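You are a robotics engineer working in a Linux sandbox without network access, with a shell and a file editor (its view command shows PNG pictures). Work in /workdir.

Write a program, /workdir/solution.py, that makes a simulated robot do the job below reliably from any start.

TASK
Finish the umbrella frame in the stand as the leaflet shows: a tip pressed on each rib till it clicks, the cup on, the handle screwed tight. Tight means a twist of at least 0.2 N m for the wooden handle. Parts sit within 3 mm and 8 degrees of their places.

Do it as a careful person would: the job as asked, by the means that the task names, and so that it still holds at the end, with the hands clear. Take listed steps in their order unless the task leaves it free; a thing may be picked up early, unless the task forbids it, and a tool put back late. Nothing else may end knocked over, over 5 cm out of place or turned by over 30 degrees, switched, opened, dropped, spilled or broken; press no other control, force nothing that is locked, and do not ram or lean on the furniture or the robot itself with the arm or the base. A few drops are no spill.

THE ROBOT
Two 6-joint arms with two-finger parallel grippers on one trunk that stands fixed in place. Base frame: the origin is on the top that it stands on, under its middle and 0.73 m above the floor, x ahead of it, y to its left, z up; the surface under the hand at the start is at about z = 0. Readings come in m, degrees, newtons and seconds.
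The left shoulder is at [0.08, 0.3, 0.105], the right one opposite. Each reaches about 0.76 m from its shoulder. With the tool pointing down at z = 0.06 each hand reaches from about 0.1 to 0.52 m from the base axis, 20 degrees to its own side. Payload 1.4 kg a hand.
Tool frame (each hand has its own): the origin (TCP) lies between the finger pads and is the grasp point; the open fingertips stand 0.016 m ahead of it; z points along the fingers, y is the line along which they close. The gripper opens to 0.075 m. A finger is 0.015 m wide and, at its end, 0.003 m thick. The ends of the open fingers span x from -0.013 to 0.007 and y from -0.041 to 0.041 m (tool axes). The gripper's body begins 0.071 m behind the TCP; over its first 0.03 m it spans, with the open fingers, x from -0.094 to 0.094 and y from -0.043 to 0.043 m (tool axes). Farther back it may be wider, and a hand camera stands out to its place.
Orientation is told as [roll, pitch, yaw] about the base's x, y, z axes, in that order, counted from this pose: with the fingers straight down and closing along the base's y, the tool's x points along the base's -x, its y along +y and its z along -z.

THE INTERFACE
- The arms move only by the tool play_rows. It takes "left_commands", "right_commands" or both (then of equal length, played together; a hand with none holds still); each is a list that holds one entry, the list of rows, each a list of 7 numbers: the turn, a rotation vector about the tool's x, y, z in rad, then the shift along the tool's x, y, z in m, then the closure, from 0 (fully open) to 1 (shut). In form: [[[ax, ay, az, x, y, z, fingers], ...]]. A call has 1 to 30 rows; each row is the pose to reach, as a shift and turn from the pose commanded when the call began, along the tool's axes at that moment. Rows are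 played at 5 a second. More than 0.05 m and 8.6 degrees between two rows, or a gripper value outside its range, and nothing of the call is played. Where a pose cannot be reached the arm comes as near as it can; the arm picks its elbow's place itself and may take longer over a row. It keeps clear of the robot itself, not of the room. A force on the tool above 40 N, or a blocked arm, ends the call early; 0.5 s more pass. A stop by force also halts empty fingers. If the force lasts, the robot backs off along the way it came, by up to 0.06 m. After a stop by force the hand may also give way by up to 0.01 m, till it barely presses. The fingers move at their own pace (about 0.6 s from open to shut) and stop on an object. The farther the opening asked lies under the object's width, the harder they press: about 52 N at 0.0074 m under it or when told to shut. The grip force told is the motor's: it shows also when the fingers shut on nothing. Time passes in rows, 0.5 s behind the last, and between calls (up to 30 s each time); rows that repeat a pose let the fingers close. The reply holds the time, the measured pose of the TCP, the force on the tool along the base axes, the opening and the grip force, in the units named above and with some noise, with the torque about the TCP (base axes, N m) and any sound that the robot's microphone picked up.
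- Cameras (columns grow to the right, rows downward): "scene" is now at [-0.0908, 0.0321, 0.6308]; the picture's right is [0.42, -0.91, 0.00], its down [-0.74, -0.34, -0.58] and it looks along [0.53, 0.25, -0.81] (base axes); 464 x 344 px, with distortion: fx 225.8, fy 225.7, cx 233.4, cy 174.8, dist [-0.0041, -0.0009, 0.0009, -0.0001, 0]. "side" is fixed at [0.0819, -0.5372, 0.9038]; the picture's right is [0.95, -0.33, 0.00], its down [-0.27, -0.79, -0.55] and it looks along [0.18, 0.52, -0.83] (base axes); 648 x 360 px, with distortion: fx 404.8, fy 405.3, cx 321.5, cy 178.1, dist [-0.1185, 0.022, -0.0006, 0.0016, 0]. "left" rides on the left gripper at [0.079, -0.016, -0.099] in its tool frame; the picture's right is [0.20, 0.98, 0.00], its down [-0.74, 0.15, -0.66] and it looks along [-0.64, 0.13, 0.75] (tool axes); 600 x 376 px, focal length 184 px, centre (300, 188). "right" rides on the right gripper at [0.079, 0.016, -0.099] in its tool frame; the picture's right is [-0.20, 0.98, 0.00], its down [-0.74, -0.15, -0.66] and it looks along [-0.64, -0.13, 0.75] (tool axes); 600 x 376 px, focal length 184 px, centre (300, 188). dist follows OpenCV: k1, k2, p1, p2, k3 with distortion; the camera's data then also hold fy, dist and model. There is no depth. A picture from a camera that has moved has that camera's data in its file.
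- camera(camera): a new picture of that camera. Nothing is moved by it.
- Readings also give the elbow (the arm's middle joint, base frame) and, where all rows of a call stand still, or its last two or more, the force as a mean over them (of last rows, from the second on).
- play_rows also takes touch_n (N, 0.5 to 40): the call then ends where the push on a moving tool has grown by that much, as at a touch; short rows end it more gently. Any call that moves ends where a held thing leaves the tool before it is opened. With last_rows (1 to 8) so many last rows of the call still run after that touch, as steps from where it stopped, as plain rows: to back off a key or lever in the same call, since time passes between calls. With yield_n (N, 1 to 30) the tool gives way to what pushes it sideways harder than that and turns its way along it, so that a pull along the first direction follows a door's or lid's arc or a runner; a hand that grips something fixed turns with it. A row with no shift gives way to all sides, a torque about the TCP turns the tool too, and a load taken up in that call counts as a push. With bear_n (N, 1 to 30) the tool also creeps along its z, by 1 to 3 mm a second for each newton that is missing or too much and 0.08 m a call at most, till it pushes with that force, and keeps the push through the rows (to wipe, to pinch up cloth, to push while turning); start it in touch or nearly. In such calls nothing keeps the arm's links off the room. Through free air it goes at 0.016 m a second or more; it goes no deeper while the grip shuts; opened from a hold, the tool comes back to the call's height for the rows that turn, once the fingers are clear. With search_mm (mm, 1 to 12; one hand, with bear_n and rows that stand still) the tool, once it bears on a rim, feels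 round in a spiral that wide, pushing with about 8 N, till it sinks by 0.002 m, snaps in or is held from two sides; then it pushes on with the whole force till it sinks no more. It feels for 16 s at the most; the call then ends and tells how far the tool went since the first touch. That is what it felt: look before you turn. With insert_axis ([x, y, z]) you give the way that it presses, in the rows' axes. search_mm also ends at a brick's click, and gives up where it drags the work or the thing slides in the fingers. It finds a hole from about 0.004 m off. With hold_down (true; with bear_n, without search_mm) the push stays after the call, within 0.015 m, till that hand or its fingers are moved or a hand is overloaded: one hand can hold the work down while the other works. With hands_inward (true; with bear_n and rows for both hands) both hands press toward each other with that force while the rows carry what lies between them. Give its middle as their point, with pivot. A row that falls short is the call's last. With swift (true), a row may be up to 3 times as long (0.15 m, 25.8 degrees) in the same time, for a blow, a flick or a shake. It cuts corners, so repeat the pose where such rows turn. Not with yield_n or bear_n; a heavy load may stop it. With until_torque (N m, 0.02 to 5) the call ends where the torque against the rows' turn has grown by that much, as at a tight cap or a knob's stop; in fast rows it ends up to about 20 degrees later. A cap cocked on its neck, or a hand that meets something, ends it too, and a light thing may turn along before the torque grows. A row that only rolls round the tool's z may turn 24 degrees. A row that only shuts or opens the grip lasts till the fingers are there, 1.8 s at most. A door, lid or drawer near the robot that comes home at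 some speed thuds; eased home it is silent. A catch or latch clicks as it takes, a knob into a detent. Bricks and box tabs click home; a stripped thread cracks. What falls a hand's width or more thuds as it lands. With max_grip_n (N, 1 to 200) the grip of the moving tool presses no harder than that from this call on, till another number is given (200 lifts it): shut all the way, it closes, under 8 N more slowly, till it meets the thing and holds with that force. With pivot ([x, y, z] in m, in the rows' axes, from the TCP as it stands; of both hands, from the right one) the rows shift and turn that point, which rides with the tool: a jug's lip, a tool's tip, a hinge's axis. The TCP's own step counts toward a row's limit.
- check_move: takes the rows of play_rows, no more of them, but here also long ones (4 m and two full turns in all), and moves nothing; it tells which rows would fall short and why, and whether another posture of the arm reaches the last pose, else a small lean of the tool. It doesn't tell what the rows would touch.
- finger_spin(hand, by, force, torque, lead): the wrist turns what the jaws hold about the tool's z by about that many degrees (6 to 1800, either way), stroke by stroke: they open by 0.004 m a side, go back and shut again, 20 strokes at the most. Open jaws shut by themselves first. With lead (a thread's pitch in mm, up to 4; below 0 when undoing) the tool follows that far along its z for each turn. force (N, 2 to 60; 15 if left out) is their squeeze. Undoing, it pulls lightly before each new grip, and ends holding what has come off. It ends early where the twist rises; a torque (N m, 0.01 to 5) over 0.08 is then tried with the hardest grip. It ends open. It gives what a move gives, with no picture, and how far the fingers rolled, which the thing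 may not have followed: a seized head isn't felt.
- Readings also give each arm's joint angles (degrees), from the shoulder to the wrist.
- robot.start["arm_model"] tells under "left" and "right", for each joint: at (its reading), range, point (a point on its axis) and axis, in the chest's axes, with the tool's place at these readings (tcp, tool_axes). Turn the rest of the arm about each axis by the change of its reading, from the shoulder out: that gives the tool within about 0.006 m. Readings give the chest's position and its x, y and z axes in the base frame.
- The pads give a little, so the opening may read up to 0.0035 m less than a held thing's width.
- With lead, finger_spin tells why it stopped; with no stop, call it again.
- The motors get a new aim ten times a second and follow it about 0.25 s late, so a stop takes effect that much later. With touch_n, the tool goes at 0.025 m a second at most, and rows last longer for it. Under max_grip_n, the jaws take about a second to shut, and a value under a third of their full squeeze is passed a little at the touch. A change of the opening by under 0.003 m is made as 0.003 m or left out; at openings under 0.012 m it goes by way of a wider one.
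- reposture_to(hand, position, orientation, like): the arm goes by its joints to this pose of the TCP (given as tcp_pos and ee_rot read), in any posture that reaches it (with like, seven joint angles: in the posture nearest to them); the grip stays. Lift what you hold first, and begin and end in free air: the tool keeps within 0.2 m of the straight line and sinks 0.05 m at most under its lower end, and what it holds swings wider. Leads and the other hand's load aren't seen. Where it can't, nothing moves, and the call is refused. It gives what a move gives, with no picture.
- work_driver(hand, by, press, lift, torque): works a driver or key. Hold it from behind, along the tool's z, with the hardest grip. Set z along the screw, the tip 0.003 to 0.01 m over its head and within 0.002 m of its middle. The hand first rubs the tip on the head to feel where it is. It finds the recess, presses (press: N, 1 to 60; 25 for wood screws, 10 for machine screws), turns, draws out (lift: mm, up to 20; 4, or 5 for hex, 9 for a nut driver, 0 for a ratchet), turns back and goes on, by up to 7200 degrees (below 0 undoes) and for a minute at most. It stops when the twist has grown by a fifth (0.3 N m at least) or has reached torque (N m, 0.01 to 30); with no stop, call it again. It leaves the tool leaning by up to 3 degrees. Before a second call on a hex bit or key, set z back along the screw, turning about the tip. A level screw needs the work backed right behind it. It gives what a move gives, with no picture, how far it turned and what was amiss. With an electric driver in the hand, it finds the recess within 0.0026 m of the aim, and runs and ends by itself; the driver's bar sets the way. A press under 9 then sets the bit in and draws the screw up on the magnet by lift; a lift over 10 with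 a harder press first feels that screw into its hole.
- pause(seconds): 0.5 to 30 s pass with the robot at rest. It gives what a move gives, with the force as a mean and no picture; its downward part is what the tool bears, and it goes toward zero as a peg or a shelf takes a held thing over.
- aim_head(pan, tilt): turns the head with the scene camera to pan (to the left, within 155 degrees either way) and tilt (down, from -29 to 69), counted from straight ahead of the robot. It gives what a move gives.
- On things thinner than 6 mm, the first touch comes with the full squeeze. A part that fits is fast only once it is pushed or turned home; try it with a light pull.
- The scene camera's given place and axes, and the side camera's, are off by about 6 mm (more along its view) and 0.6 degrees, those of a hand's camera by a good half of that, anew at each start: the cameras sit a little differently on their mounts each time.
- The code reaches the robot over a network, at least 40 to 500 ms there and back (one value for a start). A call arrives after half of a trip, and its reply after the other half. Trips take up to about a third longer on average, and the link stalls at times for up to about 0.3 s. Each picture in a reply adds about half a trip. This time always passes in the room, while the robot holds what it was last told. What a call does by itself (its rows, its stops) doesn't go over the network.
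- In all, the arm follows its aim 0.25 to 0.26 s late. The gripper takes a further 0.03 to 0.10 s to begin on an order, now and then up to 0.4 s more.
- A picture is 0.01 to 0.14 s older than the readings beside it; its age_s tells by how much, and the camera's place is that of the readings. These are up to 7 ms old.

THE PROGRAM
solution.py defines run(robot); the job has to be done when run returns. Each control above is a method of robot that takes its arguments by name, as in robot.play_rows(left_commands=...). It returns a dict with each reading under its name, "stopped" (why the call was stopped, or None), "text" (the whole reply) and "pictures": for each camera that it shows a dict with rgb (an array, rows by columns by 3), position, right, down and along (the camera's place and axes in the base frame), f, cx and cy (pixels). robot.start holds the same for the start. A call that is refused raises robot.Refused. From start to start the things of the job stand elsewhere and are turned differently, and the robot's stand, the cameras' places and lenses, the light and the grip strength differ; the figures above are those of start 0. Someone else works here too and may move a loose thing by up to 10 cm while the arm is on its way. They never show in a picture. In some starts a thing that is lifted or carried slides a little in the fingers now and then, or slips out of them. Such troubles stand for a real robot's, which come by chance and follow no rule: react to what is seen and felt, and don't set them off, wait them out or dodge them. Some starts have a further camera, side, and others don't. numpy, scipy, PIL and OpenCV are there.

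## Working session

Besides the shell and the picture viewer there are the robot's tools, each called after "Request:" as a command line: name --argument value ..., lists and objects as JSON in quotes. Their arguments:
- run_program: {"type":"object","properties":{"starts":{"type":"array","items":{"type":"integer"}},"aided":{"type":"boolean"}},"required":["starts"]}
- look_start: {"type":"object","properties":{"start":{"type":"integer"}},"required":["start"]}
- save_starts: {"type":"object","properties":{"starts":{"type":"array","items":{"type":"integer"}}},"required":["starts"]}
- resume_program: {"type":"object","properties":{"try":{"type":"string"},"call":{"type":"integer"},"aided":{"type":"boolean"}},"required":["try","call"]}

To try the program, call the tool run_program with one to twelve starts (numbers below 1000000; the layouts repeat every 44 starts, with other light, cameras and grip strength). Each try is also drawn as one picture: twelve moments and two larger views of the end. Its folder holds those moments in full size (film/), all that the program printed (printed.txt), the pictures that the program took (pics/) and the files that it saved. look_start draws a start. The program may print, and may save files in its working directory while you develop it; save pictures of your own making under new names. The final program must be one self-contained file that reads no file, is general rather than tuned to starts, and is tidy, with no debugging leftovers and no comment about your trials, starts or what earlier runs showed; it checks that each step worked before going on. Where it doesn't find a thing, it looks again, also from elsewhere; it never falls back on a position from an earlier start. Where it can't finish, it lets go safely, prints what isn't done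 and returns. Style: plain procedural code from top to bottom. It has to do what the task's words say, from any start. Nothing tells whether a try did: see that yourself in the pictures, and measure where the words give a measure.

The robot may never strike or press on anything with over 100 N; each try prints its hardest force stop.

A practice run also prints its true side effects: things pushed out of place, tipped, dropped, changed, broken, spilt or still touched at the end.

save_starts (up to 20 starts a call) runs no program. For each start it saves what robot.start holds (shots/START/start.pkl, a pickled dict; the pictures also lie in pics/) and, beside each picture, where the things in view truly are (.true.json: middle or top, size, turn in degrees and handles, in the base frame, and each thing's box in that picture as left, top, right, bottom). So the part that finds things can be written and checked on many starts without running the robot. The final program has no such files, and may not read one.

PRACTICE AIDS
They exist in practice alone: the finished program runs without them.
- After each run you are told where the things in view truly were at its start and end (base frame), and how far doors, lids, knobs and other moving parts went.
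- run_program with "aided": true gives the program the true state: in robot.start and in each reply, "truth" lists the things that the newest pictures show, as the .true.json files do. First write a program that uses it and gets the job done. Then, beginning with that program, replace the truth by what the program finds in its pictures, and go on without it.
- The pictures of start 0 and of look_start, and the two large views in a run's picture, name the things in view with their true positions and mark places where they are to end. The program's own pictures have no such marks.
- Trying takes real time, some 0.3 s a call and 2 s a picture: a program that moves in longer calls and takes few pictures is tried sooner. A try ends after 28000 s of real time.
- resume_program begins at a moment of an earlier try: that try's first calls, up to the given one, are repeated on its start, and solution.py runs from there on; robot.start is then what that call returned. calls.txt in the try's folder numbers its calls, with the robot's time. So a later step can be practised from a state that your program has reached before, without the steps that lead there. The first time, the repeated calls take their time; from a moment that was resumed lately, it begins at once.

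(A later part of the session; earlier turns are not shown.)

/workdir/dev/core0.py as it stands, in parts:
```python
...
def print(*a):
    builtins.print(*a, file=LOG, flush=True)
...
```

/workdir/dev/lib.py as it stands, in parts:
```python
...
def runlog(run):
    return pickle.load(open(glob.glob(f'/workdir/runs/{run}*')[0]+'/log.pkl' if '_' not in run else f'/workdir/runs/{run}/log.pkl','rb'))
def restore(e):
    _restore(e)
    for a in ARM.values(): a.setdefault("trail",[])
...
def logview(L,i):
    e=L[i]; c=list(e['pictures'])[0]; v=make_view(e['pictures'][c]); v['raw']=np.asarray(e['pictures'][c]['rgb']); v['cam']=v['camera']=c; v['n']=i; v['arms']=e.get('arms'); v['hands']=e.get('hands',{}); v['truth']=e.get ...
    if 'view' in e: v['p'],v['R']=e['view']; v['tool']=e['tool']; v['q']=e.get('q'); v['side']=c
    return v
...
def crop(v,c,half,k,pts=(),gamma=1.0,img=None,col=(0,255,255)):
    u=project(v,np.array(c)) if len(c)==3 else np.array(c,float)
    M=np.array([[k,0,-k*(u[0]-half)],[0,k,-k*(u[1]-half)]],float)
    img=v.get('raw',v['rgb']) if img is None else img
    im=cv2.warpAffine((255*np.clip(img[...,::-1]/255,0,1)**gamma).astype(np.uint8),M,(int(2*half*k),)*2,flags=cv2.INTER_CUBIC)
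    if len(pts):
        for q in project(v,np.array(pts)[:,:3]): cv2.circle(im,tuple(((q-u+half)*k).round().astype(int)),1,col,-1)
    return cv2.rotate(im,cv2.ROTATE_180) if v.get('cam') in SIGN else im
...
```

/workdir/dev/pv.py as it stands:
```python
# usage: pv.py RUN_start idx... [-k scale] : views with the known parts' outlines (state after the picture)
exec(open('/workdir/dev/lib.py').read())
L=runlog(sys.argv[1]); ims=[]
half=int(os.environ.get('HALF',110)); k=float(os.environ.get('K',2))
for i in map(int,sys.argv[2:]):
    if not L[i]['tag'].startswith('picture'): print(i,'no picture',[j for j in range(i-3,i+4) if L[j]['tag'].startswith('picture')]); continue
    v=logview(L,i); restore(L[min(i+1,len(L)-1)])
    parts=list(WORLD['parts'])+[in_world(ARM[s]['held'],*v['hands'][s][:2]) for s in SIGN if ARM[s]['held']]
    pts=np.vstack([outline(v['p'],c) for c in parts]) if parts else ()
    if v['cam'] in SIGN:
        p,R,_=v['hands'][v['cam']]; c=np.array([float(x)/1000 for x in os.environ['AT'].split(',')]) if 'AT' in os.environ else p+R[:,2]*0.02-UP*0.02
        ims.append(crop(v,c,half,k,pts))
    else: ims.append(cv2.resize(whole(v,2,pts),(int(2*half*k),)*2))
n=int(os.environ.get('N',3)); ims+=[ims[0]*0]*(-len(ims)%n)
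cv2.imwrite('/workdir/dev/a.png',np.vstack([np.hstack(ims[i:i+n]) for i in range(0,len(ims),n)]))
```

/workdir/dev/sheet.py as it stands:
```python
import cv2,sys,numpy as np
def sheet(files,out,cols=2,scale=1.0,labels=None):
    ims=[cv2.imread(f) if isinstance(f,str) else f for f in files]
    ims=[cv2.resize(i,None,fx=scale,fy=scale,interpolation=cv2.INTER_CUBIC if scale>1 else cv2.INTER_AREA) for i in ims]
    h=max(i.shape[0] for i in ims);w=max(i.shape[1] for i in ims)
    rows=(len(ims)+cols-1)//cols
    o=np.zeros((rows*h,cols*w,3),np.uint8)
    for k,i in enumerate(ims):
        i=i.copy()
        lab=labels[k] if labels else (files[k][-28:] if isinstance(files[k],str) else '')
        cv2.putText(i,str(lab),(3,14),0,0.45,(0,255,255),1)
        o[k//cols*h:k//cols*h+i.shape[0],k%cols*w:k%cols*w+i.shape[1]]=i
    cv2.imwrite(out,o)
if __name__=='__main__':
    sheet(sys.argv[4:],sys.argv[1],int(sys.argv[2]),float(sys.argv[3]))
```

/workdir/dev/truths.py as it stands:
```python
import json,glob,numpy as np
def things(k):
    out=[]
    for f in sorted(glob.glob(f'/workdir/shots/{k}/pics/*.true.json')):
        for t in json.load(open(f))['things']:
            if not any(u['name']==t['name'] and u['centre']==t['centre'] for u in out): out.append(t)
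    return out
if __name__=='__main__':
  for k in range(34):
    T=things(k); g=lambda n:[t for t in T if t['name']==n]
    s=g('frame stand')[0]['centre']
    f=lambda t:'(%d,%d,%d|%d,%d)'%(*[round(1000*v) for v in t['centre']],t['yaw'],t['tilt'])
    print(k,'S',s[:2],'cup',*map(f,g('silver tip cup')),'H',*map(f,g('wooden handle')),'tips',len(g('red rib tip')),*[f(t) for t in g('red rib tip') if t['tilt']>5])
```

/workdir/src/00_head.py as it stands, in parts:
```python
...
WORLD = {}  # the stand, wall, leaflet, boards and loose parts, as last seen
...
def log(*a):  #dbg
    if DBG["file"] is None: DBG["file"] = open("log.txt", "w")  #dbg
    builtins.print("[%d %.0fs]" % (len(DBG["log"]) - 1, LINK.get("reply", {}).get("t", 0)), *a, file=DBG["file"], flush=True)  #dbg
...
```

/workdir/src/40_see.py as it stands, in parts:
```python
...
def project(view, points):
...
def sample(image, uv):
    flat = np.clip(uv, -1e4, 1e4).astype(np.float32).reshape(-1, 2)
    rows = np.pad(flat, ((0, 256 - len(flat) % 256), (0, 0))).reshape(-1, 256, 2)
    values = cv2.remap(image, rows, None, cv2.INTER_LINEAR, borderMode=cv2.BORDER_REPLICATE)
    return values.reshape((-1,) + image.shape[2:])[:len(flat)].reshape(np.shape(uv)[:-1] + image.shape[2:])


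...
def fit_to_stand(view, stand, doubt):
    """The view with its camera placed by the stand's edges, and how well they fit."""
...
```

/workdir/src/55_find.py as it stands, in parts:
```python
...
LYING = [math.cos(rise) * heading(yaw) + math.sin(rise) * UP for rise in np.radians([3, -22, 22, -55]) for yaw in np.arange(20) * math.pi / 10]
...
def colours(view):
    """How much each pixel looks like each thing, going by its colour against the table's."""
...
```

Request:
run_program --starts '[18,22,23,24,26,27,28,29,31,33]' --aided true

```text
start 18: the program ran to its end; ended at 1474 s after 866 calls; force stops 0; side effects: none; picture: runs/039_start18/film.png
truly, at the start (base frame, m): silver tip cup middle [0.173, -0.096, 0.008], turned -23.0 degrees; red rib tip middle [0.375, 0.107, 0.005], turned -85.0 degrees; red rib tip middle [0.446, 0.052, 0.005], turned -45.0 degrees; wooden handle middle [0.12, -0.183, 0.015], turned -29.0 degrees; tipping leaflet middle [0.452, -0.263, 0.133], turned -88.0 degrees; handle board middle [0.241, -0.175, 0.012], turned -92.0 degrees; tip board middle [0.237, 0.22, 0.01], turned -90.0 degrees; frame stand middle [0.237, 0.02, 0.105], turned -90.0 degrees
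truly, at the end (base frame, m): silver tip cup middle [0.236, 0.019, 0.186], turned 4.0 degrees; red rib tip middle [0.175, 0.021, 0.186], turned 163.0 degrees; red rib tip middle [0.191, -0.022, 0.186], turned -74.0 degrees; red rib tip middle [0.276, -0.025, 0.186], turned -140.0 degrees; red rib tip middle [0.279, 0.06, 0.186], turned -140.0 degrees; red rib tip middle [0.195, 0.063, 0.186], turned 114.0 degrees; red rib tip middle [0.238, 0.079, 0.186], turned 71.0 degrees; wooden handle middle [0.235, 0.019, 0.225], turned 121.0 degrees
Handle tightened; the twist read 0.50 N m.
The frame is finished.

start 22: the program ran to its end; ended at 1243 s after 774 calls; force stops 0; side effects: none; picture: runs/039_start22/film.png
truly, at the start (base frame, m): silver tip cup middle [0.15, 0.139, 0.008], turned 129.0 degrees; red rib tip middle [0.289, 0.385, 0.005], turned -149.0 degrees; red rib tip middle [0.468, 0.345, 0.005], turned 19.0 degrees; red rib tip middle [0.262, 0.3, 0.026], turned -90.0 degrees; red rib tip middle [0.262, 0.24, 0.026], turned -90.0 degrees; red rib tip middle [0.312, 0.3, 0.026], turned -90.0 degrees; red rib tip middle [0.312, 0.24, 0.026], turned -90.0 degrees; red rib tip middle [0.388, 0.4, 0.005], turned 50.0 degrees; red rib tip middle [0.213, 0.422, 0.005], turned -166.0 degrees; wooden handle middle [0.285, -0.154, 0.027], turned -3.0 degrees; tip board middle [0.287, 0.27, 0.01], turned -90.0 degrees; tipping leaflet middle [0.508, -0.175, 0.133], turned -94.0 degrees; handle board middle [0.263, -0.111, 0.012], turned -106.0 degrees; frame stand middle [0.287, 0.07, 0.105], turned -90.0 degrees
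truly, at the end (base frame, m): silver tip cup middle [0.287, 0.07, 0.186], turned 81.0 degrees; red rib tip middle [0.287, 0.13, 0.186], turned -177.0 degrees; red rib tip middle [0.245, 0.028, 0.186], turned 124.0 degrees; red rib tip middle [0.347, 0.07, 0.186], turned -82.0 degrees; red rib tip middle [0.329, 0.028, 0.186], turned -151.0 degrees; red rib tip middle [0.329, 0.112, 0.186], turned 158.0 degrees; red rib tip middle [0.287, 0.01, 0.186], turned -139.0 degrees; red rib tip middle [0.227, 0.07, 0.186], turned 158.0 degrees; red rib tip middle [0.245, 0.113, 0.186], turned 146.0 degrees; wooden handle middle [0.287, 0.07, 0.225], turned 121.0 degrees
Handle tightened; the twist read 0.51 N m.
The frame is finished.

start 23: the program ran to its end; ended at 1147 s after 701 calls; force stops 0; side effects: none; picture: runs/039_start23/film.png
truly, at the start (base frame, m): silver tip cup middle [0.256, -0.196, 0.008], turned -126.0 degrees; red rib tip middle [0.484, 0.053, 0.005], turned 163.0 degrees; red rib tip middle [0.247, 0.296, 0.005], turned 88.0 degrees; red rib tip middle [0.362, 0.2, 0.026], turned -90.0 degrees; red rib tip middle [0.362, 0.14, 0.026], turned -90.0 degrees; red rib tip middle [0.412, 0.2, 0.026], turned -90.0 degrees; red rib tip middle [0.412, 0.14, 0.026], turned -90.0 degrees; red rib tip middle [0.327, 0.153, 0.017], turned -99.0 degrees; red rib tip middle [0.252, 0.094, 0.005], turned -23.0 degrees; wooden handle middle [0.337, -0.286, 0.015], turned 2.0 degrees; handle board middle [0.363, -0.21, 0.012], turned -75.0 degrees; tip board middle [0.387, 0.17, 0.01], turned -90.0 degrees; tipping leaflet middle [0.623, -0.303, 0.133], turned -88.0 degrees; frame stand middle [0.387, -0.03, 0.105], turned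 -90.0 degrees
truly, at the end (base frame, m): silver tip cup middle [0.387, -0.03, 0.186], turned -129.0 degrees; red rib tip middle [0.429, -0.072, 0.186], turned -163.0 degrees; red rib tip middle [0.387, -0.09, 0.186], turned 160.0 degrees; red rib tip middle [0.327, -0.03, 0.186], turned -138.0 degrees; red rib tip middle [0.387, 0.03, 0.186], turned -37.0 degrees; red rib tip middle [0.345, 0.012, 0.186], turned -138.0 degrees; red rib tip middle [0.429, 0.012, 0.186], turned -126.0 degrees; red rib tip middle [0.447, -0.03, 0.186], turned -170.0 degrees; red rib tip middle [0.344, -0.072, 0.186], turned -128.0 degrees; wooden handle middle [0.387, -0.03, 0.225], turned -100.0 degrees
Handle tightened; the twist read 0.46 N m.
The frame is finished.

start 24: the program ran to its end; ended at 1103 s after 681 calls; force stops 0; side effects: none; picture: runs/039_start24/film.png
truly, at the start (base frame, m): silver tip cup middle [0.266, -0.056, 0.008], turned 2.0 degrees; red rib tip middle [0.387, 0.411, 0.005], turned -89.0 degrees; red rib tip middle [0.503, 0.14, 0.005], turned -116.0 degrees; red rib tip middle [0.364, 0.305, 0.026], turned -94.0 degrees; red rib tip middle [0.36, 0.245, 0.026], turned -94.0 degrees; red rib tip middle [0.414, 0.302, 0.026], turned -94.0 degrees; red rib tip middle [0.41, 0.242, 0.026], turned -94.0 degrees; red rib tip middle [0.195, 0.209, 0.005], turned 141.0 degrees; red rib tip middle [0.463, 0.39, 0.005], turned -166.0 degrees; wooden handle middle [0.455, -0.055, 0.015], turned -156.0 degrees; tip board middle [0.387, 0.273, 0.01], turned -94.0 degrees; handle board middle [0.379, -0.133, 0.012], turned -91.0 degrees; frame stand middle [0.387, 0.07, 0.105], turned -90.0 degrees; tipping leaflet middle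 [0.631, -0.209, 0.133], turned -89.0 degrees
truly, at the end (base frame, m): silver tip cup middle [0.387, 0.07, 0.186], turned -34.0 degrees; red rib tip middle [0.387, 0.13, 0.186], turned 176.0 degrees; red rib tip middle [0.345, 0.112, 0.186], turned -168.0 degrees; red rib tip middle [0.43, 0.028, 0.186], turned 171.0 degrees; red rib tip middle [0.447, 0.07, 0.186], turned -117.0 degrees; red rib tip middle [0.387, 0.01, 0.186], turned -130.0 degrees; red rib tip middle [0.429, 0.113, 0.186], turned -132.0 degrees; red rib tip middle [0.327, 0.07, 0.186], turned 162.0 degrees; red rib tip middle [0.345, 0.028, 0.186], turned -158.0 degrees; wooden handle middle [0.387, 0.07, 0.225], turned -119.0 degrees
Handle tightened; the twist read 0.46 N m.
The frame is finished.

start 26: the program ran to its end; ended at 963 s after 605 calls; force stops 0; side effects: none; picture: runs/039_start26/film.png
truly, at the start (base frame, m): silver tip cup middle [0.356, -0.239, 0.008], turned 60.0 degrees; red rib tip middle [0.58, 0.144, 0.005], turned -40.0 degrees; red rib tip middle [0.362, 0.25, 0.026], turned -90.0 degrees; red rib tip middle [0.362, 0.19, 0.026], turned -90.0 degrees; red rib tip middle [0.412, 0.25, 0.026], turned -90.0 degrees; red rib tip middle [0.412, 0.19, 0.026], turned -90.0 degrees; red rib tip middle [0.249, 0.036, 0.005], turned -178.0 degrees; wooden handle middle [0.508, -0.004, 0.015], turned -99.0 degrees; tip board middle [0.387, 0.22, 0.01], turned -90.0 degrees; handle board middle [0.373, -0.157, 0.012], turned -98.0 degrees; tipping leaflet middle [0.624, -0.249, 0.133], turned -92.0 degrees; frame stand middle [0.387, 0.02, 0.105], turned -90.0 degrees
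truly, at the end (base frame, m): silver tip cup middle [0.356, -0.239, 0.008], turned 60.0 degrees; red rib tip middle [0.327, 0.02, 0.186], turned -156.0 degrees; red rib tip middle [0.344, 0.063, 0.186], turned 163.0 degrees; red rib tip middle [0.345, -0.022, 0.186], turned 109.0 degrees; wooden handle middle [0.508, -0.004, 0.015], turned -99.0 degrees
Not done: the cup and the handle.

start 27: the program ran to its end; ended at 1451 s after 882 calls; force stops 0; side effects: none; picture: runs/039_start27/film.png
truly, at the start (base frame, m): silver tip cup middle [0.409, -0.034, 0.008], turned 90.0 degrees; red rib tip middle [0.155, 0.284, 0.005], turned -79.0 degrees; red rib tip middle [0.312, 0.3, 0.026], turned -90.0 degrees; red rib tip middle [0.312, 0.24, 0.026], turned -90.0 degrees; red rib tip middle [0.362, 0.3, 0.026], turned -90.0 degrees; red rib tip middle [0.362, 0.24, 0.026], turned -90.0 degrees; red rib tip middle [0.215, 0.128, 0.005], turned 11.0 degrees; red rib tip middle [0.479, 0.114, 0.005], turned 117.0 degrees; wooden handle middle [0.24, -0.057, 0.015], turned -20.0 degrees; tip board middle [0.337, 0.27, 0.01], turned -90.0 degrees; tipping leaflet middle [0.581, -0.199, 0.133], turned -91.0 degrees; handle board middle [0.315, -0.129, 0.012], turned -91.0 degrees; frame stand middle [0.337, 0.07, 0.105], turned -90.0 degrees
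truly, at the end (base frame, m): silver tip cup middle [0.337, 0.07, 0.186], turned 33.0 degrees; red rib tip middle [0.379, 0.028, 0.186], turned -10.0 degrees; red rib tip middle [0.379, 0.112, 0.186], turned 69.0 degrees; red rib tip middle [0.277, 0.07, 0.186], turned -63.0 degrees; red rib tip middle [0.295, 0.112, 0.186], turned -126.0 degrees; red rib tip middle [0.337, 0.01, 0.186], turned -94.0 degrees; red rib tip middle [0.295, 0.028, 0.186], turned -64.0 degrees; red rib tip middle [0.397, 0.07, 0.186], turned 134.0 degrees; red rib tip middle [0.337, 0.13, 0.186], turned 115.0 degrees; wooden handle middle [0.337, 0.07, 0.225], turned -132.0 degrees
Handle tightened; the twist read 0.53 N m.
The frame is finished.

start 28: the program ran to its end; ended at 1344 s after 778 calls; force stops 0; side effects: none; picture: runs/039_start28/film.png
truly, at the start (base frame, m): silver tip cup middle [0.256, -0.1, 0.015], turned -21.0 degrees; red rib tip middle [0.187, 0.131, 0.005], turned -112.0 degrees; red rib tip middle [0.443, 0.118, 0.005], turned -136.0 degrees; red rib tip middle [0.312, 0.3, 0.026], turned -90.0 degrees; red rib tip middle [0.362, 0.3, 0.026], turned -90.0 degrees; red rib tip middle [0.362, 0.24, 0.026], turned -90.0 degrees; red rib tip middle [0.299, 0.403, 0.005], turned -15.0 degrees; wooden handle middle [0.408, -0.057, 0.026], turned 131.0 degrees; tip board middle [0.337, 0.27, 0.01], turned -90.0 degrees; tipping leaflet middle [0.567, -0.183, 0.133], turned -88.0 degrees; handle board middle [0.345, -0.091, 0.012], turned -92.0 degrees; frame stand middle [0.337, 0.07, 0.105], turned -90.0 degrees
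truly, at the end (base frame, m): silver tip cup middle [0.337, 0.07, 0.186], turned -76.0 degrees; red rib tip middle [0.294, 0.028, 0.186], turned -132.0 degrees; red rib tip middle [0.337, 0.13, 0.186], turned 151.0 degrees; red rib tip middle [0.337, 0.01, 0.186], turned -138.0 degrees; red rib tip middle [0.379, 0.028, 0.186], turned -126.0 degrees; red rib tip middle [0.397, 0.07, 0.186], turned -126.0 degrees; red rib tip middle [0.379, 0.112, 0.186], turned -114.0 degrees; red rib tip middle [0.295, 0.113, 0.186], turned 171.0 degrees; red rib tip middle [0.277, 0.07, 0.186], turned -31.0 degrees; wooden handle middle [0.337, 0.07, 0.225], turned -73.0 degrees
Handle tightened; the twist read 0.48 N m.
The frame is finished.

start 29: the program ran to its end; ended at 1251 s after 778 calls; force stops 0; side effects: none; picture: runs/039_start29/film.png
truly, at the start (base frame, m): silver tip cup middle [0.157, 0.008, 0.008], turned -140.0 degrees; red rib tip middle [0.306, 0.247, 0.005], turned 80.0 degrees; red rib tip middle [0.376, 0.034, 0.005], turned 134.0 degrees; red rib tip middle [0.262, 0.2, 0.026], turned -90.0 degrees; red rib tip middle [0.262, 0.14, 0.026], turned -90.0 degrees; red rib tip middle [0.312, 0.2, 0.026], turned -90.0 degrees; red rib tip middle [0.312, 0.14, 0.026], turned -90.0 degrees; red rib tip middle [0.28, 0.096, 0.005], turned -176.0 degrees; red rib tip middle [0.433, 0.192, 0.005], turned 164.0 degrees; wooden handle middle [0.335, -0.155, 0.024], turned 42.0 degrees; tipping leaflet middle [0.523, -0.309, 0.133], turned -87.0 degrees; handle board middle [0.263, -0.212, 0.012], turned -73.0 degrees; tip board middle [0.287, 0.17, 0.01], turned -90.0 degrees; frame stand middle [0.287, -0.03, 0.105], turned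 -90.0 degrees
truly, at the end (base frame, m): silver tip cup middle [0.286, -0.029, 0.186], turned -129.0 degrees; red rib tip middle [0.226, -0.027, 0.186], turned 75.0 degrees; red rib tip middle [0.245, 0.015, 0.186], turned 100.0 degrees; red rib tip middle [0.328, -0.072, 0.186], turned -139.0 degrees; red rib tip middle [0.346, -0.03, 0.186], turned -34.0 degrees; red rib tip middle [0.285, -0.089, 0.186], turned -77.0 degrees; red rib tip middle [0.243, -0.07, 0.186], turned -151.0 degrees; red rib tip middle [0.33, 0.012, 0.186], turned -19.0 degrees; red rib tip middle [0.288, 0.031, 0.186], turned 106.0 degrees; wooden handle middle [0.286, -0.029, 0.225], turned 106.0 degrees
Handle tightened; the twist read 0.46 N m.
The frame is finished.

start 31: the program ran to its end; ended at 2765 s after 1434 calls; force stops 0; side effects: none; picture: runs/039_start31/film.png
truly, at the start (base frame, m): silver tip cup middle [0.171, 0.028, 0.008], turned 37.0 degrees; red rib tip middle [0.393, 0.183, 0.017], turned 36.0 degrees; red rib tip middle [0.364, 0.099, 0.005], turned -64.0 degrees; red rib tip middle [0.312, 0.25, 0.026], turned -90.0 degrees; red rib tip middle [0.362, 0.25, 0.026], turned -90.0 degrees; red rib tip middle [0.362, 0.19, 0.026], turned -90.0 degrees; wooden handle middle [0.417, -0.162, 0.015], turned -41.0 degrees; tip board middle [0.337, 0.22, 0.01], turned -90.0 degrees; tipping leaflet middle [0.569, -0.229, 0.133], turned -89.0 degrees; handle board middle [0.309, -0.174, 0.012], turned -118.0 degrees; frame stand middle [0.337, 0.02, 0.105], turned -90.0 degrees
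truly, at the end (base frame, m): silver tip cup middle [0.338, 0.022, 0.186], turned 25.0 degrees; red rib tip middle [0.295, -0.02, 0.186], turned 166.0 degrees; red rib tip middle [0.278, 0.023, 0.186], turned -95.0 degrees; red rib tip middle [0.297, 0.065, 0.186], turned -140.0 degrees; red rib tip middle [0.34, 0.081, 0.186], turned -128.0 degrees; red rib tip middle [0.382, 0.062, 0.186], turned -53.0 degrees; red rib tip middle [0.336, -0.039, 0.186], turned 161.0 degrees
Not done: the handle.

start 33: the program ran to its end; ended at 1829 s after 1178 calls; force stops 0; side effects: none; picture: runs/039_start33/film.png
truly, at the start (base frame, m): silver tip cup middle [0.258, -0.026, 0.008], turned -137.0 degrees; red rib tip middle [0.651, 0.249, 0.005], turned 40.0 degrees; red rib tip middle [0.362, 0.25, 0.026], turned -90.0 degrees; red rib tip middle [0.362, 0.19, 0.026], turned -90.0 degrees; red rib tip middle [0.412, 0.25, 0.026], turned -90.0 degrees; red rib tip middle [0.412, 0.19, 0.026], turned -90.0 degrees; red rib tip middle [0.472, 0.185, 0.017], turned -177.0 degrees; red rib tip middle [0.362, 0.164, 0.017], turned -90.0 degrees; wooden handle middle [0.264, -0.061, 0.015], turned -51.0 degrees; tip board middle [0.387, 0.22, 0.01], turned -90.0 degrees; handle board middle [0.389, -0.168, 0.012], turned -94.0 degrees; tipping leaflet middle [0.61, -0.266, 0.133], turned -87.0 degrees; frame stand middle [0.387, 0.02, 0.105], turned -90.0 degrees
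truly, at the end (base frame, m): silver tip cup middle [0.387, 0.02, 0.186], turned -128.0 degrees; red rib tip middle [0.387, -0.04, 0.186], turned -18.0 degrees; red rib tip middle [0.429, -0.022, 0.186], turned -57.0 degrees; red rib tip middle [0.43, 0.062, 0.186], turned -114.0 degrees; red rib tip middle [0.345, 0.063, 0.186], turned -141.0 degrees; red rib tip middle [0.387, 0.08, 0.186], turned -126.0 degrees; red rib tip middle [0.447, 0.02, 0.186], turned -126.0 degrees; red rib tip middle [0.327, 0.02, 0.186], turned 151.0 degrees; red rib tip middle [0.345, -0.022, 0.186], turned -157.0 degrees; wooden handle middle [0.387, 0.02, 0.225], turned 83.0 degrees
Handle tightened; the twist read 0.46 N m.
The frame is finished.
```

```bash
cd /workdir; grep -n "MOUNTED" runs/039_start26/log.txt | tail -1; P="PLAN|PICK|===|LOST|SEARCH|SET DOWN|NOT CAUGHT|NO WAY|NUDGE|Trace|Error|REFUSED|STOP|BACK|between|part cup|refine cup" W=170 dev/sm 039 26 500 | head -24; echo; P="PLAN|PICK|===|LOST|SEARCH|SET DOWN|NOT CAUGHT|NUDGE|Trace|Error|REFUSED|STOP|BACK|between" W=170 dev/sm 039 31 600 | head -50
```

```text
339:[484 781s] === MOUNTED tip 3
[501 813s] refine cup [(0.27, 0.08), (0.05, 0.08)]
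[501 813s] SEARCH cup [ 0.5229 -0.0734 0.008 ]
[513 831s] part cup [ 538. -250. 8.] yaw 0 tilt 0 s0.33 f0.00 err [178.1 -12.2 0. ] 0
[513 831s] PLAN cup [ 538. -250. 8.] yaw 0 tilt 0 s0.33 f0.00 err [178.1 -12.2 0. ] 0 None value 0.00
[519 843s] PLAN cup [ 538. -250. 8.] yaw 0 tilt 0 s0.33 f0.00 err [178.1 -12.2 0. ] 0 None value 0.00
[525 852s] PLAN cup [ 538. -250. 8.] yaw 0 tilt 0 s0.33 f0.00 err [178.1 -12.2 0. ] 0 None value 0.00
[531 860s] PLAN cup [ 538. -250. 8.] yaw 0 tilt 0 s0.33 f0.00 err [178.1 -12.2 0. ] 0 None value 0.00
[537 868s] PLAN cup [ 538. -250. 8.] yaw 0 tilt 0 s0.33 f0.00 err [178.1 -12.2 0. ] 0 None value 0.00
[543 876s] PLAN cup [ 538. -250. 8.] yaw 0 tilt 0 s0.33 f0.00 err [178.1 -12.2 0. ] 0 None value 0.00
[549 883s] PLAN cup [ 538. -250. 8.] yaw 0 tilt 0 s0.33 f0.00 err [178.1 -12.2 0. ] 0 None value 0.00
[555 891s] PLAN cup [ 538. -250. 8.] yaw 0 tilt 0 s0.33 f0.00 err [178.1 -12.2 0. ] 0 None value 0.00
[561 900s] PLAN cup [ 538. -250. 8.] yaw 0 tilt 0 s0.33 f0.00 err [178.1 -12.2 0. ] 0 None value 0.00
[567 908s] PLAN cup [ 538. -250. 8.] yaw 0 tilt 0 s0.33 f0.00 err [178.1 -12.2 0. ] 0 None value 0.00
[573 917s] PLAN cup [ 538. -250. 8.] yaw 0 tilt 0 s0.33 f0.00 err [178.1 -12.2 0. ] 0 None value 0.00
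[579 926s] PLAN cup [ 538. -250. 8.] yaw 0 tilt 0 s0.33 f0.00 err [178.1 -12.2 0. ] 0 None value 0.00
[585 933s] PLAN cup [ 538. -250. 8.] yaw 0 tilt 0 s0.33 f0.00 err [178.1 -12.2 0. ] 0 None value 0.00
[591 940s] PLAN cup [ 538. -250. 8.] yaw 0 tilt 0 s0.33 f0.00 err [178.1 -12.2 0. ] 0 None value 0.00
[597 948s] PLAN cup [ 538. -250. 8.] yaw 0 tilt 0 s0.33 f0.00 err [178.1 -12.2 0. ] 0 None value 0.00

[600 929s] PICK tip [163. 166. 5.] yaw -167 tilt 87 s0.48 f0.20 err [-1. 5.2 0.3] 85 right m0.37 d0.37 skew 0 lean 62 open 31.6 back True
[601 929s] PICK tip [163. 166. 5.] yaw -167 tilt 87 s0.48 f0.20 err [-1. 5.2 0.3] 85 left m0.44 d0.34 skew 0 lean 62 open 31.6 back True
[605 943s] PICK tip [163. 166. 5.] yaw -167 tilt 87 s0.48 f0.20 err [-1. 5.2 0.3] 85 right m0.68 d0.30 skew 0 lean 82 open 23.6 back True
[606 943s] PICK tip [163. 166. 5.] yaw -167 tilt 87 s0.48 f0.20 err [-1. 5.2 0.3] 85 right m0.73 d0.26 skew 0 lean 92 open 31.6 back True
[607 943s] PICK tip [163. 166. 5.] yaw -167 tilt 87 s0.48 f0.20 err [-1. 5.2 0.3] 85 right m0.27 d0.23 skew 0 lean 73 open 19.6 back True
[619 971s] between: miss [ 2.4 0.4 -10. ]
[629 992s] between: miss [ 0.4 -15.8 -3. ]
[630 994s] STOP None ["right hand out of reach, approached as far as the arm can: row 1 (row 1: the arm would meet the robot's body; short by 0.015 m and 2.0 degrees)"]
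[630 994s] REFUSED anchor
[641 1014s] PLAN tip [163. 166. 5.] yaw -167 tilt 87 s0.48 f0.20 err [-20. 36.2 0.3] 86 left value 0.35
[651 1039s] SEARCH tip [0.1631 0.1655 0.0053]
[661 1064s] STOP None ["right hand out of reach, approached as far as the arm can: row 9 (row 9: the arm would meet the robot's body; short by 0.01 m and 1.0 degrees)"]
[673 1087s] PLAN tip [179. 131. 5.] yaw -144 tilt 87 s0.68 f0.00 err [-4.5 1.7 0.2] 86 left value 0.54
[679 1104s] PICK tip [181. 129. 5.] yaw -137 tilt 86 s0.76 f0.36 err [-1.8 -0.1 0.1] 86 left m0.75 d0.58 skew 0 lean 62 open 31.6 back True
[688 1119s] between: miss [-1.7 -0.2 -0.8]
[708 1148s] NOT CAUGHT
[723 1168s] NOT CAUGHT
[740 1190s] NOT CAUGHT
[768 1224s] === MOUNTED tip 7
[768 1224s] PLAN cup [173. 28. 8.] yaw 0 tilt 0 s0.86 f0.00 err [-3.3 0.5 0. ] 0 right value 1.01
[779 1254s] PICK cup [172. 29. 8.] yaw -77 tilt 0 s0.73 f0.49 err [-3.6 2. -0.1] 0 right m1.01 d1.01 skew 0 lean 40 open 60.0 back True
[793 1284s] between: miss [0.9 0.3 0. ]
[824 1328s] === MOUNTED cup stud
[824 1328s] PLAN handle [ 422. -165. 15.] yaw 144 tilt 87 s0.76 f0.00 err [ 0.1 -2.3 -0.1] 87 right value 0.76
[830 1338s] PICK handle [ 416. -164. 14.] yaw 140 tilt 85 s0.82 f0.27 err [-5.7 -1.3 -0.9] 87 right m0.50 d0.50 skew 0 lean 91 open 52.0 back True
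[841 1356s] between: miss [ 0.6 1.1 -0.1]
[846 1363s] STOP stopped in row 6 (right hand): the held thing left the tool; the commanded pose is now the measured one []
[846 1363s] LOST right [ 420.2 -200.2 113.5]
[846 1363s] SEARCH handle [ 0.4202 -0.2002 0.1135]
[860 1383s] PLAN handle [593. 24. 15.] yaw 180 tilt 87 s0.34 f0.00 err [475.9 413.1 -0. ] 87 left value 0.20
[866 1393s] SEARCH handle [0.593 0.0244 0.015 ]
[903 1458s] PLAN handle [ 106. -387. 15.] yaw 72 tilt 87 s0.78 f0.00 err [-11.5 2.1 -0.3] 87 right value 0.11
[907 1466s] SEARCH handle [ 0.1056 -0.3866 0.0147]
[953 1560s] PLAN handle [ 106. -387. 15.] yaw 72 tilt 87 s0.77 f0.00 err [-11.5 2.1 -0.3] 87 right value 0.11
[957 1568s] SEARCH handle [ 0.1056 -0.3866 0.0147]
[1004 1690s] PLAN handle [ 106. -387. 15.] yaw 72 tilt 87 s0.75 f0.00 err [-11.5 2.1 -0.3] 87 right value 0.11
[1008 1698s] SEARCH handle [ 0.1056 -0.3866 0.0147]
[1056 1803s] PLAN handle [ 106. -391. 15.] yaw -108 tilt 87 s0.75 f0.00 err [-11.5 -2.3 -0.3] 87 right value 0.60
[1060 1810s] SEARCH handle [ 0.1056 -0.391 0.0147]
[1108 1930s] PLAN handle [ 124. -368. 31.] yaw 0 tilt 0 s0.44 f0.00 err [ 6.7 20.3 16. ] 87 right value 0.04
[1115 1945s] SEARCH handle [ 0.1238 -0.3684 0.031 ]
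[1125 1988s] PLAN handle [ 99. -440. 15.] yaw 72 tilt 87 s0.60 f0.00 err [-17.7 -51.5 -0.3] 87 right value 0.22
[1131 1999s] SEARCH handle [ 0.0994 -0.4402 0.0147]
[1141 2013s] PLAN handle [ 108. -388. 15.] yaw -108 tilt 87 s0.72 f0.00 err [-9.3 0.3 -0.3] 87 right value 0.59
[1143 2019s] SEARCH handle [ 0.1078 -0.3884 0.0147]
[1189 2179s] PLAN handle [ 106. -387. 15.] yaw 72 tilt 87 s0.76 f0.00 err [-11.5 1.5 -0.3] 87 right value 0.11
[1193 2187s] SEARCH handle [ 0.1056 -0.3872 0.0147]
[1242 2311s] PLAN handle [ 106. -387. 15.] yaw 72 tilt 87 s0.76 f0.00 err [-11.5 2.1 -0.3] 87 right value 0.11
[1246 2319s] SEARCH handle [ 0.1056 -0.3866 0.0147]
[1295 2438s] PLAN handle [ 105. -390. 15.] yaw -108 tilt 87 s0.91 f0.00 err [-12.1 -0.9 -0.3] 87 right value 0.57
```

```bash
cd /workdir && P="." W=200 dev/sm 039 31 826 866 | grep -v "settle\|  part\|board" | head -30; python3 - <<'EOF'
import pickle
L=pickle.load(open('runs/039_start31/log.pkl','rb'))
for i in range(838,850):
    e=L[i]; print(i,e['tag'],e.get('t'),e.get('right_tcp_pos'),e.get('right_grip_width'),e.get('right_grasp_force'),e.get('heard'),[(t['centre'],t['yaw'],t['tilt']) for t in e.get('truth',[]) if t['name']=='wooden handle'])
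EOF
```

```text
[830 1338s] refine handle [(0.82, 0.27), (0.78, 0.14)]
[830 1338s] PICK handle [ 416. -164. 14.] yaw 140 tilt 85 s0.82 f0.27 err [-5.7 -1.3 -0.9] 87 right m0.50 d0.50 skew 0 lean 91 open 52.0 back True
[833 1341s] again handle [ 416. -163. 15.] yaw 139 tilt 85 s0.82 f0.27 err [-6.1 -0.2 -0.2] 87 [0.39] moved [-0.3 1.3 0.7]
[838 1354s] touch 15.5 14.1 [-0.4, -0.2, 2.4]
[839 1355s] touch 6.3 0.8 [0.3, 0.3, 7.7]
[840 1356s] come down True [-0.7 -0. -2.2] [-0.8, -0.8, 4.7]
[841 1356s] again handle [ 416. -162. 14.] yaw 139 tilt 86 s0.82 f0.27 err [-6.5 1.2 -0.7] 87 [0.3] moved [-0.5 1.2 -0.7]
[841 1356s] between: miss [ 0.6 1.1 -0.1]
[844 1360s] hover right stud 0.81 yaw 48 lean 91 [ 53. -27. 130. -22. 93. 3.]
[846 1363s] STOP stopped in row 6 (right hand): the held thing left the tool; the commanded pose is now the measured one []
[846 1363s] LOST right [ 420.2 -200.2 113.5]
[846 1363s] SEARCH handle [ 0.4202 -0.2002 0.1135]
[860 1383s] part handle [593. 24. 15.] yaw 180 tilt 87 s0.34 f0.00 err [475.9 413.1 -0. ] 87
[860 1383s] PLAN handle [593. 24. 15.] yaw 180 tilt 87 s0.34 f0.00 err [475.9 413.1 -0. ] 87 left value 0.20
[866 1393s] SEARCH handle [0.593 0.0244 0.015 ]
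838 move 1353.5 [0.4024, -0.1417, 0.0358] 0.0518 0.0 None [([0.417, -0.162, 0.015], -41.0, 87)]
839 move 1355.0 [0.4025, -0.1416, 0.035] 0.0518 0.1 None [([0.417, -0.162, 0.015], -41.0, 87)]
840 move 1356.2 [0.4024, -0.1415, 0.0354] 0.0518 0.0 None [([0.417, -0.162, 0.015], -41.0, 87)]
841 picture right None None None None None [([0.417, -0.162, 0.015], -41.0, 87)]
842 move 1357.9 [0.4024, -0.1426, 0.0351] 0.0304 50.5 None [([0.416, -0.163, 0.015], 0.0, 86)]
843 move 1359.2 [0.4025, -0.1434, 0.0534] 0.0304 49.7 None [([0.416, -0.163, 0.031], -3.0, 87)]
844 move 1360.4 [0.4032, -0.1448, 0.0798] 0.0304 49.7 None [([0.417, -0.163, 0.058], -3.0, 87)]
845 check None None None None None [([0.416, -0.163, 0.058], -2.0, 87)]
846 move 1363.1 [0.4163, -0.1899, 0.1253] 0.0 38.5 None [([0.242, -0.393, 0.015], 9.0, 87)]
847 move 1364.3 [0.4163, -0.1901, 0.1252] 0.0 38.9 None [([0.112, -0.388, 0.015], 51.0, 87)]
848 check None None None None None [([0.112, -0.388, 0.015], 51.0, 87)]
849 move 1367.1 [0.4139, -0.1562, 0.0617] 0.0749 0.1 None [([0.112, -0.388, 0.015], 51.0, 87)]
```

```bash
cd /workdir && P="cup|board " W=170 dev/sm 039 26 0 520 | grep -v "moved" | head -20; python3 dev/pv.py 039_start26 47 512 518
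```

```text
[48 60s] board [391. 221. 0.] 0 0.67
[48 60s] board [ 376. -157. 0.] -8 0.78
[484 781s] SEARCH cup None
[492 795s] board [388. 221. 0.] 0 0.61
[492 795s] board [ 376. -157. 0.] -8 0.59
[495 803s] PLAN cup [523. -73. 8.] yaw 0 tilt 0 s0.35 f0.00 err [162.8 164.8 0. ] 0 right value 0.41
[501 813s] refine cup [(0.27, 0.08), (0.05, 0.08)]
[501 813s] SEARCH cup [ 0.5229 -0.0734 0.008 ]
[513 831s] board [388. 221. 0.] 0 0.56
[513 831s] board [ 376. -157. 0.] -8 0.6
[513 831s] part cup [ 538. -250. 8.] yaw 0 tilt 0 s0.33 f0.00 err [178.1 -12.2 0. ] 0
[513 831s] PLAN cup [ 538. -250. 8.] yaw 0 tilt 0 s0.33 f0.00 err [178.1 -12.2 0. ] 0 None value 0.00
[519 843s] PLAN cup [ 538. -250. 8.] yaw 0 tilt 0 s0.33 f0.00 err [178.1 -12.2 0. ] 0 None value 0.00
47 no picture [44, 48]
512 no picture [513]
518 no picture [516, 519]Traceback (most recent call last):
  File "/workdir/dev/pv.py", line 14, in <module>
    n=int(os.environ.get('N',3)); ims+=[ims[0]*0]*(-len(ims)%n)
                                        ~~~^^^
IndexError: list index out of range
```

```bash
cd /workdir && N=2 python3 dev/pv.py 039_start26 48 513 516 519 && cat dev/pv.py
```

```text
# usage: pv.py RUN_start idx... [-k scale] : views with the known parts' outlines (state after the picture)
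exec(open('/workdir/dev/lib.py').read())
L=runlog(sys.argv[1]); ims=[]
half=int(os.environ.get('HALF',110)); k=float(os.environ.get('K',2))
for i in map(int,sys.argv[2:]):
    if not L[i]['tag'].startswith('picture'): print(i,'no picture',[j for j in range(i-3,i+4) if L[j]['tag'].startswith('picture')]); continue
    v=logview(L,i); restore(L[min(i+1,len(L)-1)])
    parts=list(WORLD['parts'])+[in_world(ARM[s]['held'],*v['hands'][s][:2]) for s in SIGN if ARM[s]['held']]
    pts=np.vstack([outline(v['p'],c) for c in parts]) if parts else ()
    if v['cam'] in SIGN:
        p,R,_=v['hands'][v['cam']]; c=np.array([float(x)/1000 for x in os.environ['AT'].split(',')]) if 'AT' in os.environ else p+R[:,2]*0.02-UP*0.02
        ims.append(crop(v,c,half,k,pts))
    else: ims.append(cv2.resize(whole(v,2,pts),(int(2*half*k),)*2))
n=int(os.environ.get('N',3)); ims+=[ims[0]*0]*(-len(ims)%n)
cv2.imwrite('/workdir/dev/a.png',np.vstack([np.hstack(ims[i:i+n]) for i in range(0,len(ims),n)]))
```

View /workdir/dev/a.png

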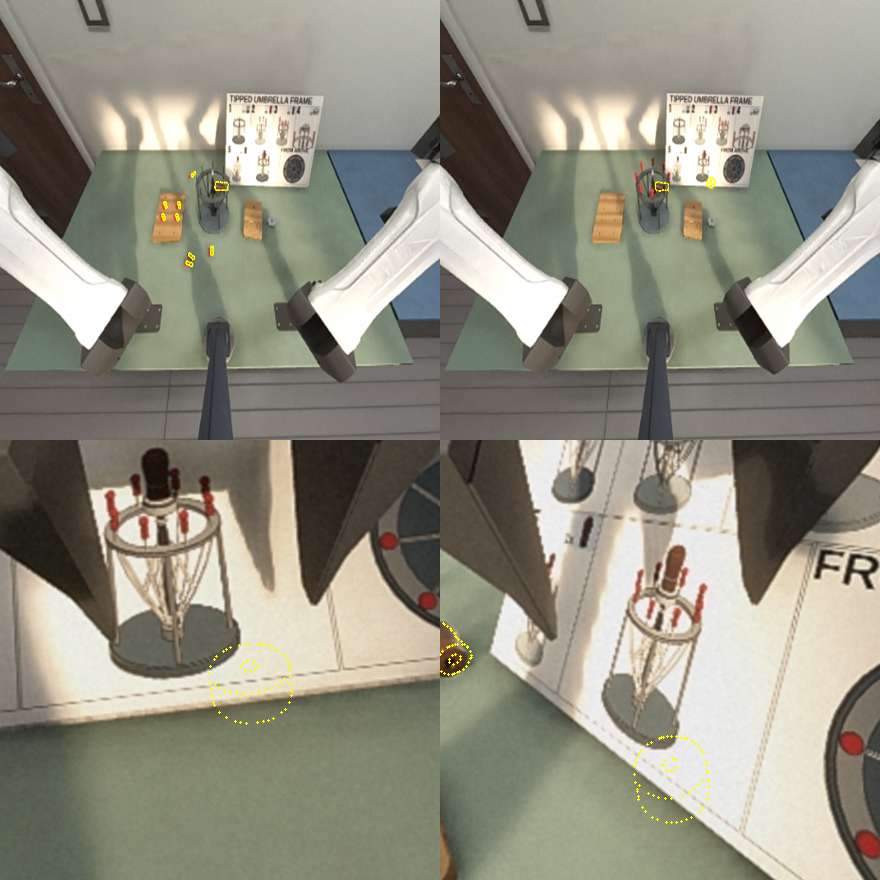

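```bash
cd /workdir && P="." W=170 dev/sm 039 31 903 908 | grep -v "settle\|  part" | head -12; cd dev && cat > f4.py <<'EOF'
from lib import *
def log(*a): pass
L = runlog('039_start26'); ims = []
cup = np.array([0.356, -0.239, 0.016])
for i in (48, 492, 513):
    if not L[i]['tag'].startswith('picture'): continue
    restore(L[i + 1]); v = logview(L, i); v, sc = fit_to_stand(v, WORLD['stand'], (0.007, 0.011)); c = cup + WORLD['stand'] - [0.387, 0.02, 0]
    col = colours(v); logs = np.log(v['rgb'] + 6) - WORLD['table']['scene']
    pts = c + 0.012 * np.array(LYING[:20:4]); l = sample(logs, project(v, pts)); print(i, np.round(np.c_[l[:, 0] - l[:, 1], l[:, 2] - l[:, 1], l[:, 1]], 2).tolist())
    l = sample(logs, project(v, c * [1, 1, 0] + [[0.04, -0.01, 0], [-0.04, -0.01, 0], [0, -0.04, 0], [0, -0.1, 0]])); print('  around', np.round(np.c_[l[:, 0] - l[:, 1], l[:, 2] - l[:, 1], l[:, 1]], 2).tolist())
    ims += [crop(v, c, 30, 6), crop(v, c, 30, 6, img=np.dstack([col['cup'] * 255] * 3))]
cv2.imwrite('a.png', np.hstack(ims[:4]))
EOF
python3 f4.py
```

```text
[903 1458s] PLAN handle [ 106. -387. 15.] yaw 72 tilt 87 s0.78 f0.00 err [-11.5 2.1 -0.3] 87 right value 0.11
[907 1466s] NO WAY left [87.0327 42.7712 56.2983 50.7212 91.1089 2.8852]
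[907 1466s] SEARCH handle [ 0.1056 -0.3866 0.0147]
48 [[0.029999999329447746, 0.10999999940395355, -0.009999999776482582], [0.03999999910593033, 0.12999999523162842, -0.0], [0.03999999910593033, 0.14000000059604645, -0.0], [0.03999999910593033, 0.12999999523162842, 0.009999999776482582], [0.03999999910593033, 0.11999999731779099, 0.009999999776482582]]
  around [[-0.0, 0.029999999329447746, 0.09000000357627869], [-0.029999999329447746, 0.019999999552965164, -0.18000000715255737], [-0.0, 0.009999999776482582, 0.05000000074505806], [-0.009999999776482582, 0.019999999552965164, 0.07999999821186066]]
492 [[0.03999999910593033, 0.11999999731779099, -0.029999999329447746], [0.029999999329447746, 0.12999999523162842, -0.009999999776482582], [0.029999999329447746, 0.14000000059604645, -0.009999999776482582], [0.03999999910593033, 0.12999999523162842, 0.009999999776482582], [0.029999999329447746, 0.11999999731779099, 0.009999999776482582]]
  around [[-0.0, 0.029999999329447746, 0.07999999821186066], [-0.029999999329447746, 0.019999999552965164, -0.17000000178813934], [-0.0, 0.009999999776482582, 0.05000000074505806], [-0.009999999776482582, 0.009999999776482582, 0.07000000029802322]]
513 [[0.029999999329447746, 0.11999999731779099, -0.019999999552965164], [0.029999999329447746, 0.14000000059604645, -0.0], [0.029999999329447746, 0.14000000059604645, -0.009999999776482582], [0.029999999329447746, 0.12999999523162842, 0.009999999776482582], [0.03999999910593033, 0.12999999523162842, 0.009999999776482582]]
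  around [[-0.009999999776482582, 0.029999999329447746, 0.07999999821186066], [-0.029999999329447746, 0.029999999329447746, -0.17000000178813934], [-0.009999999776482582, 0.009999999776482582, 0.05999999865889549], [-0.009999999776482582, 0.019999999552965164, 0.07000000029802322]]
```

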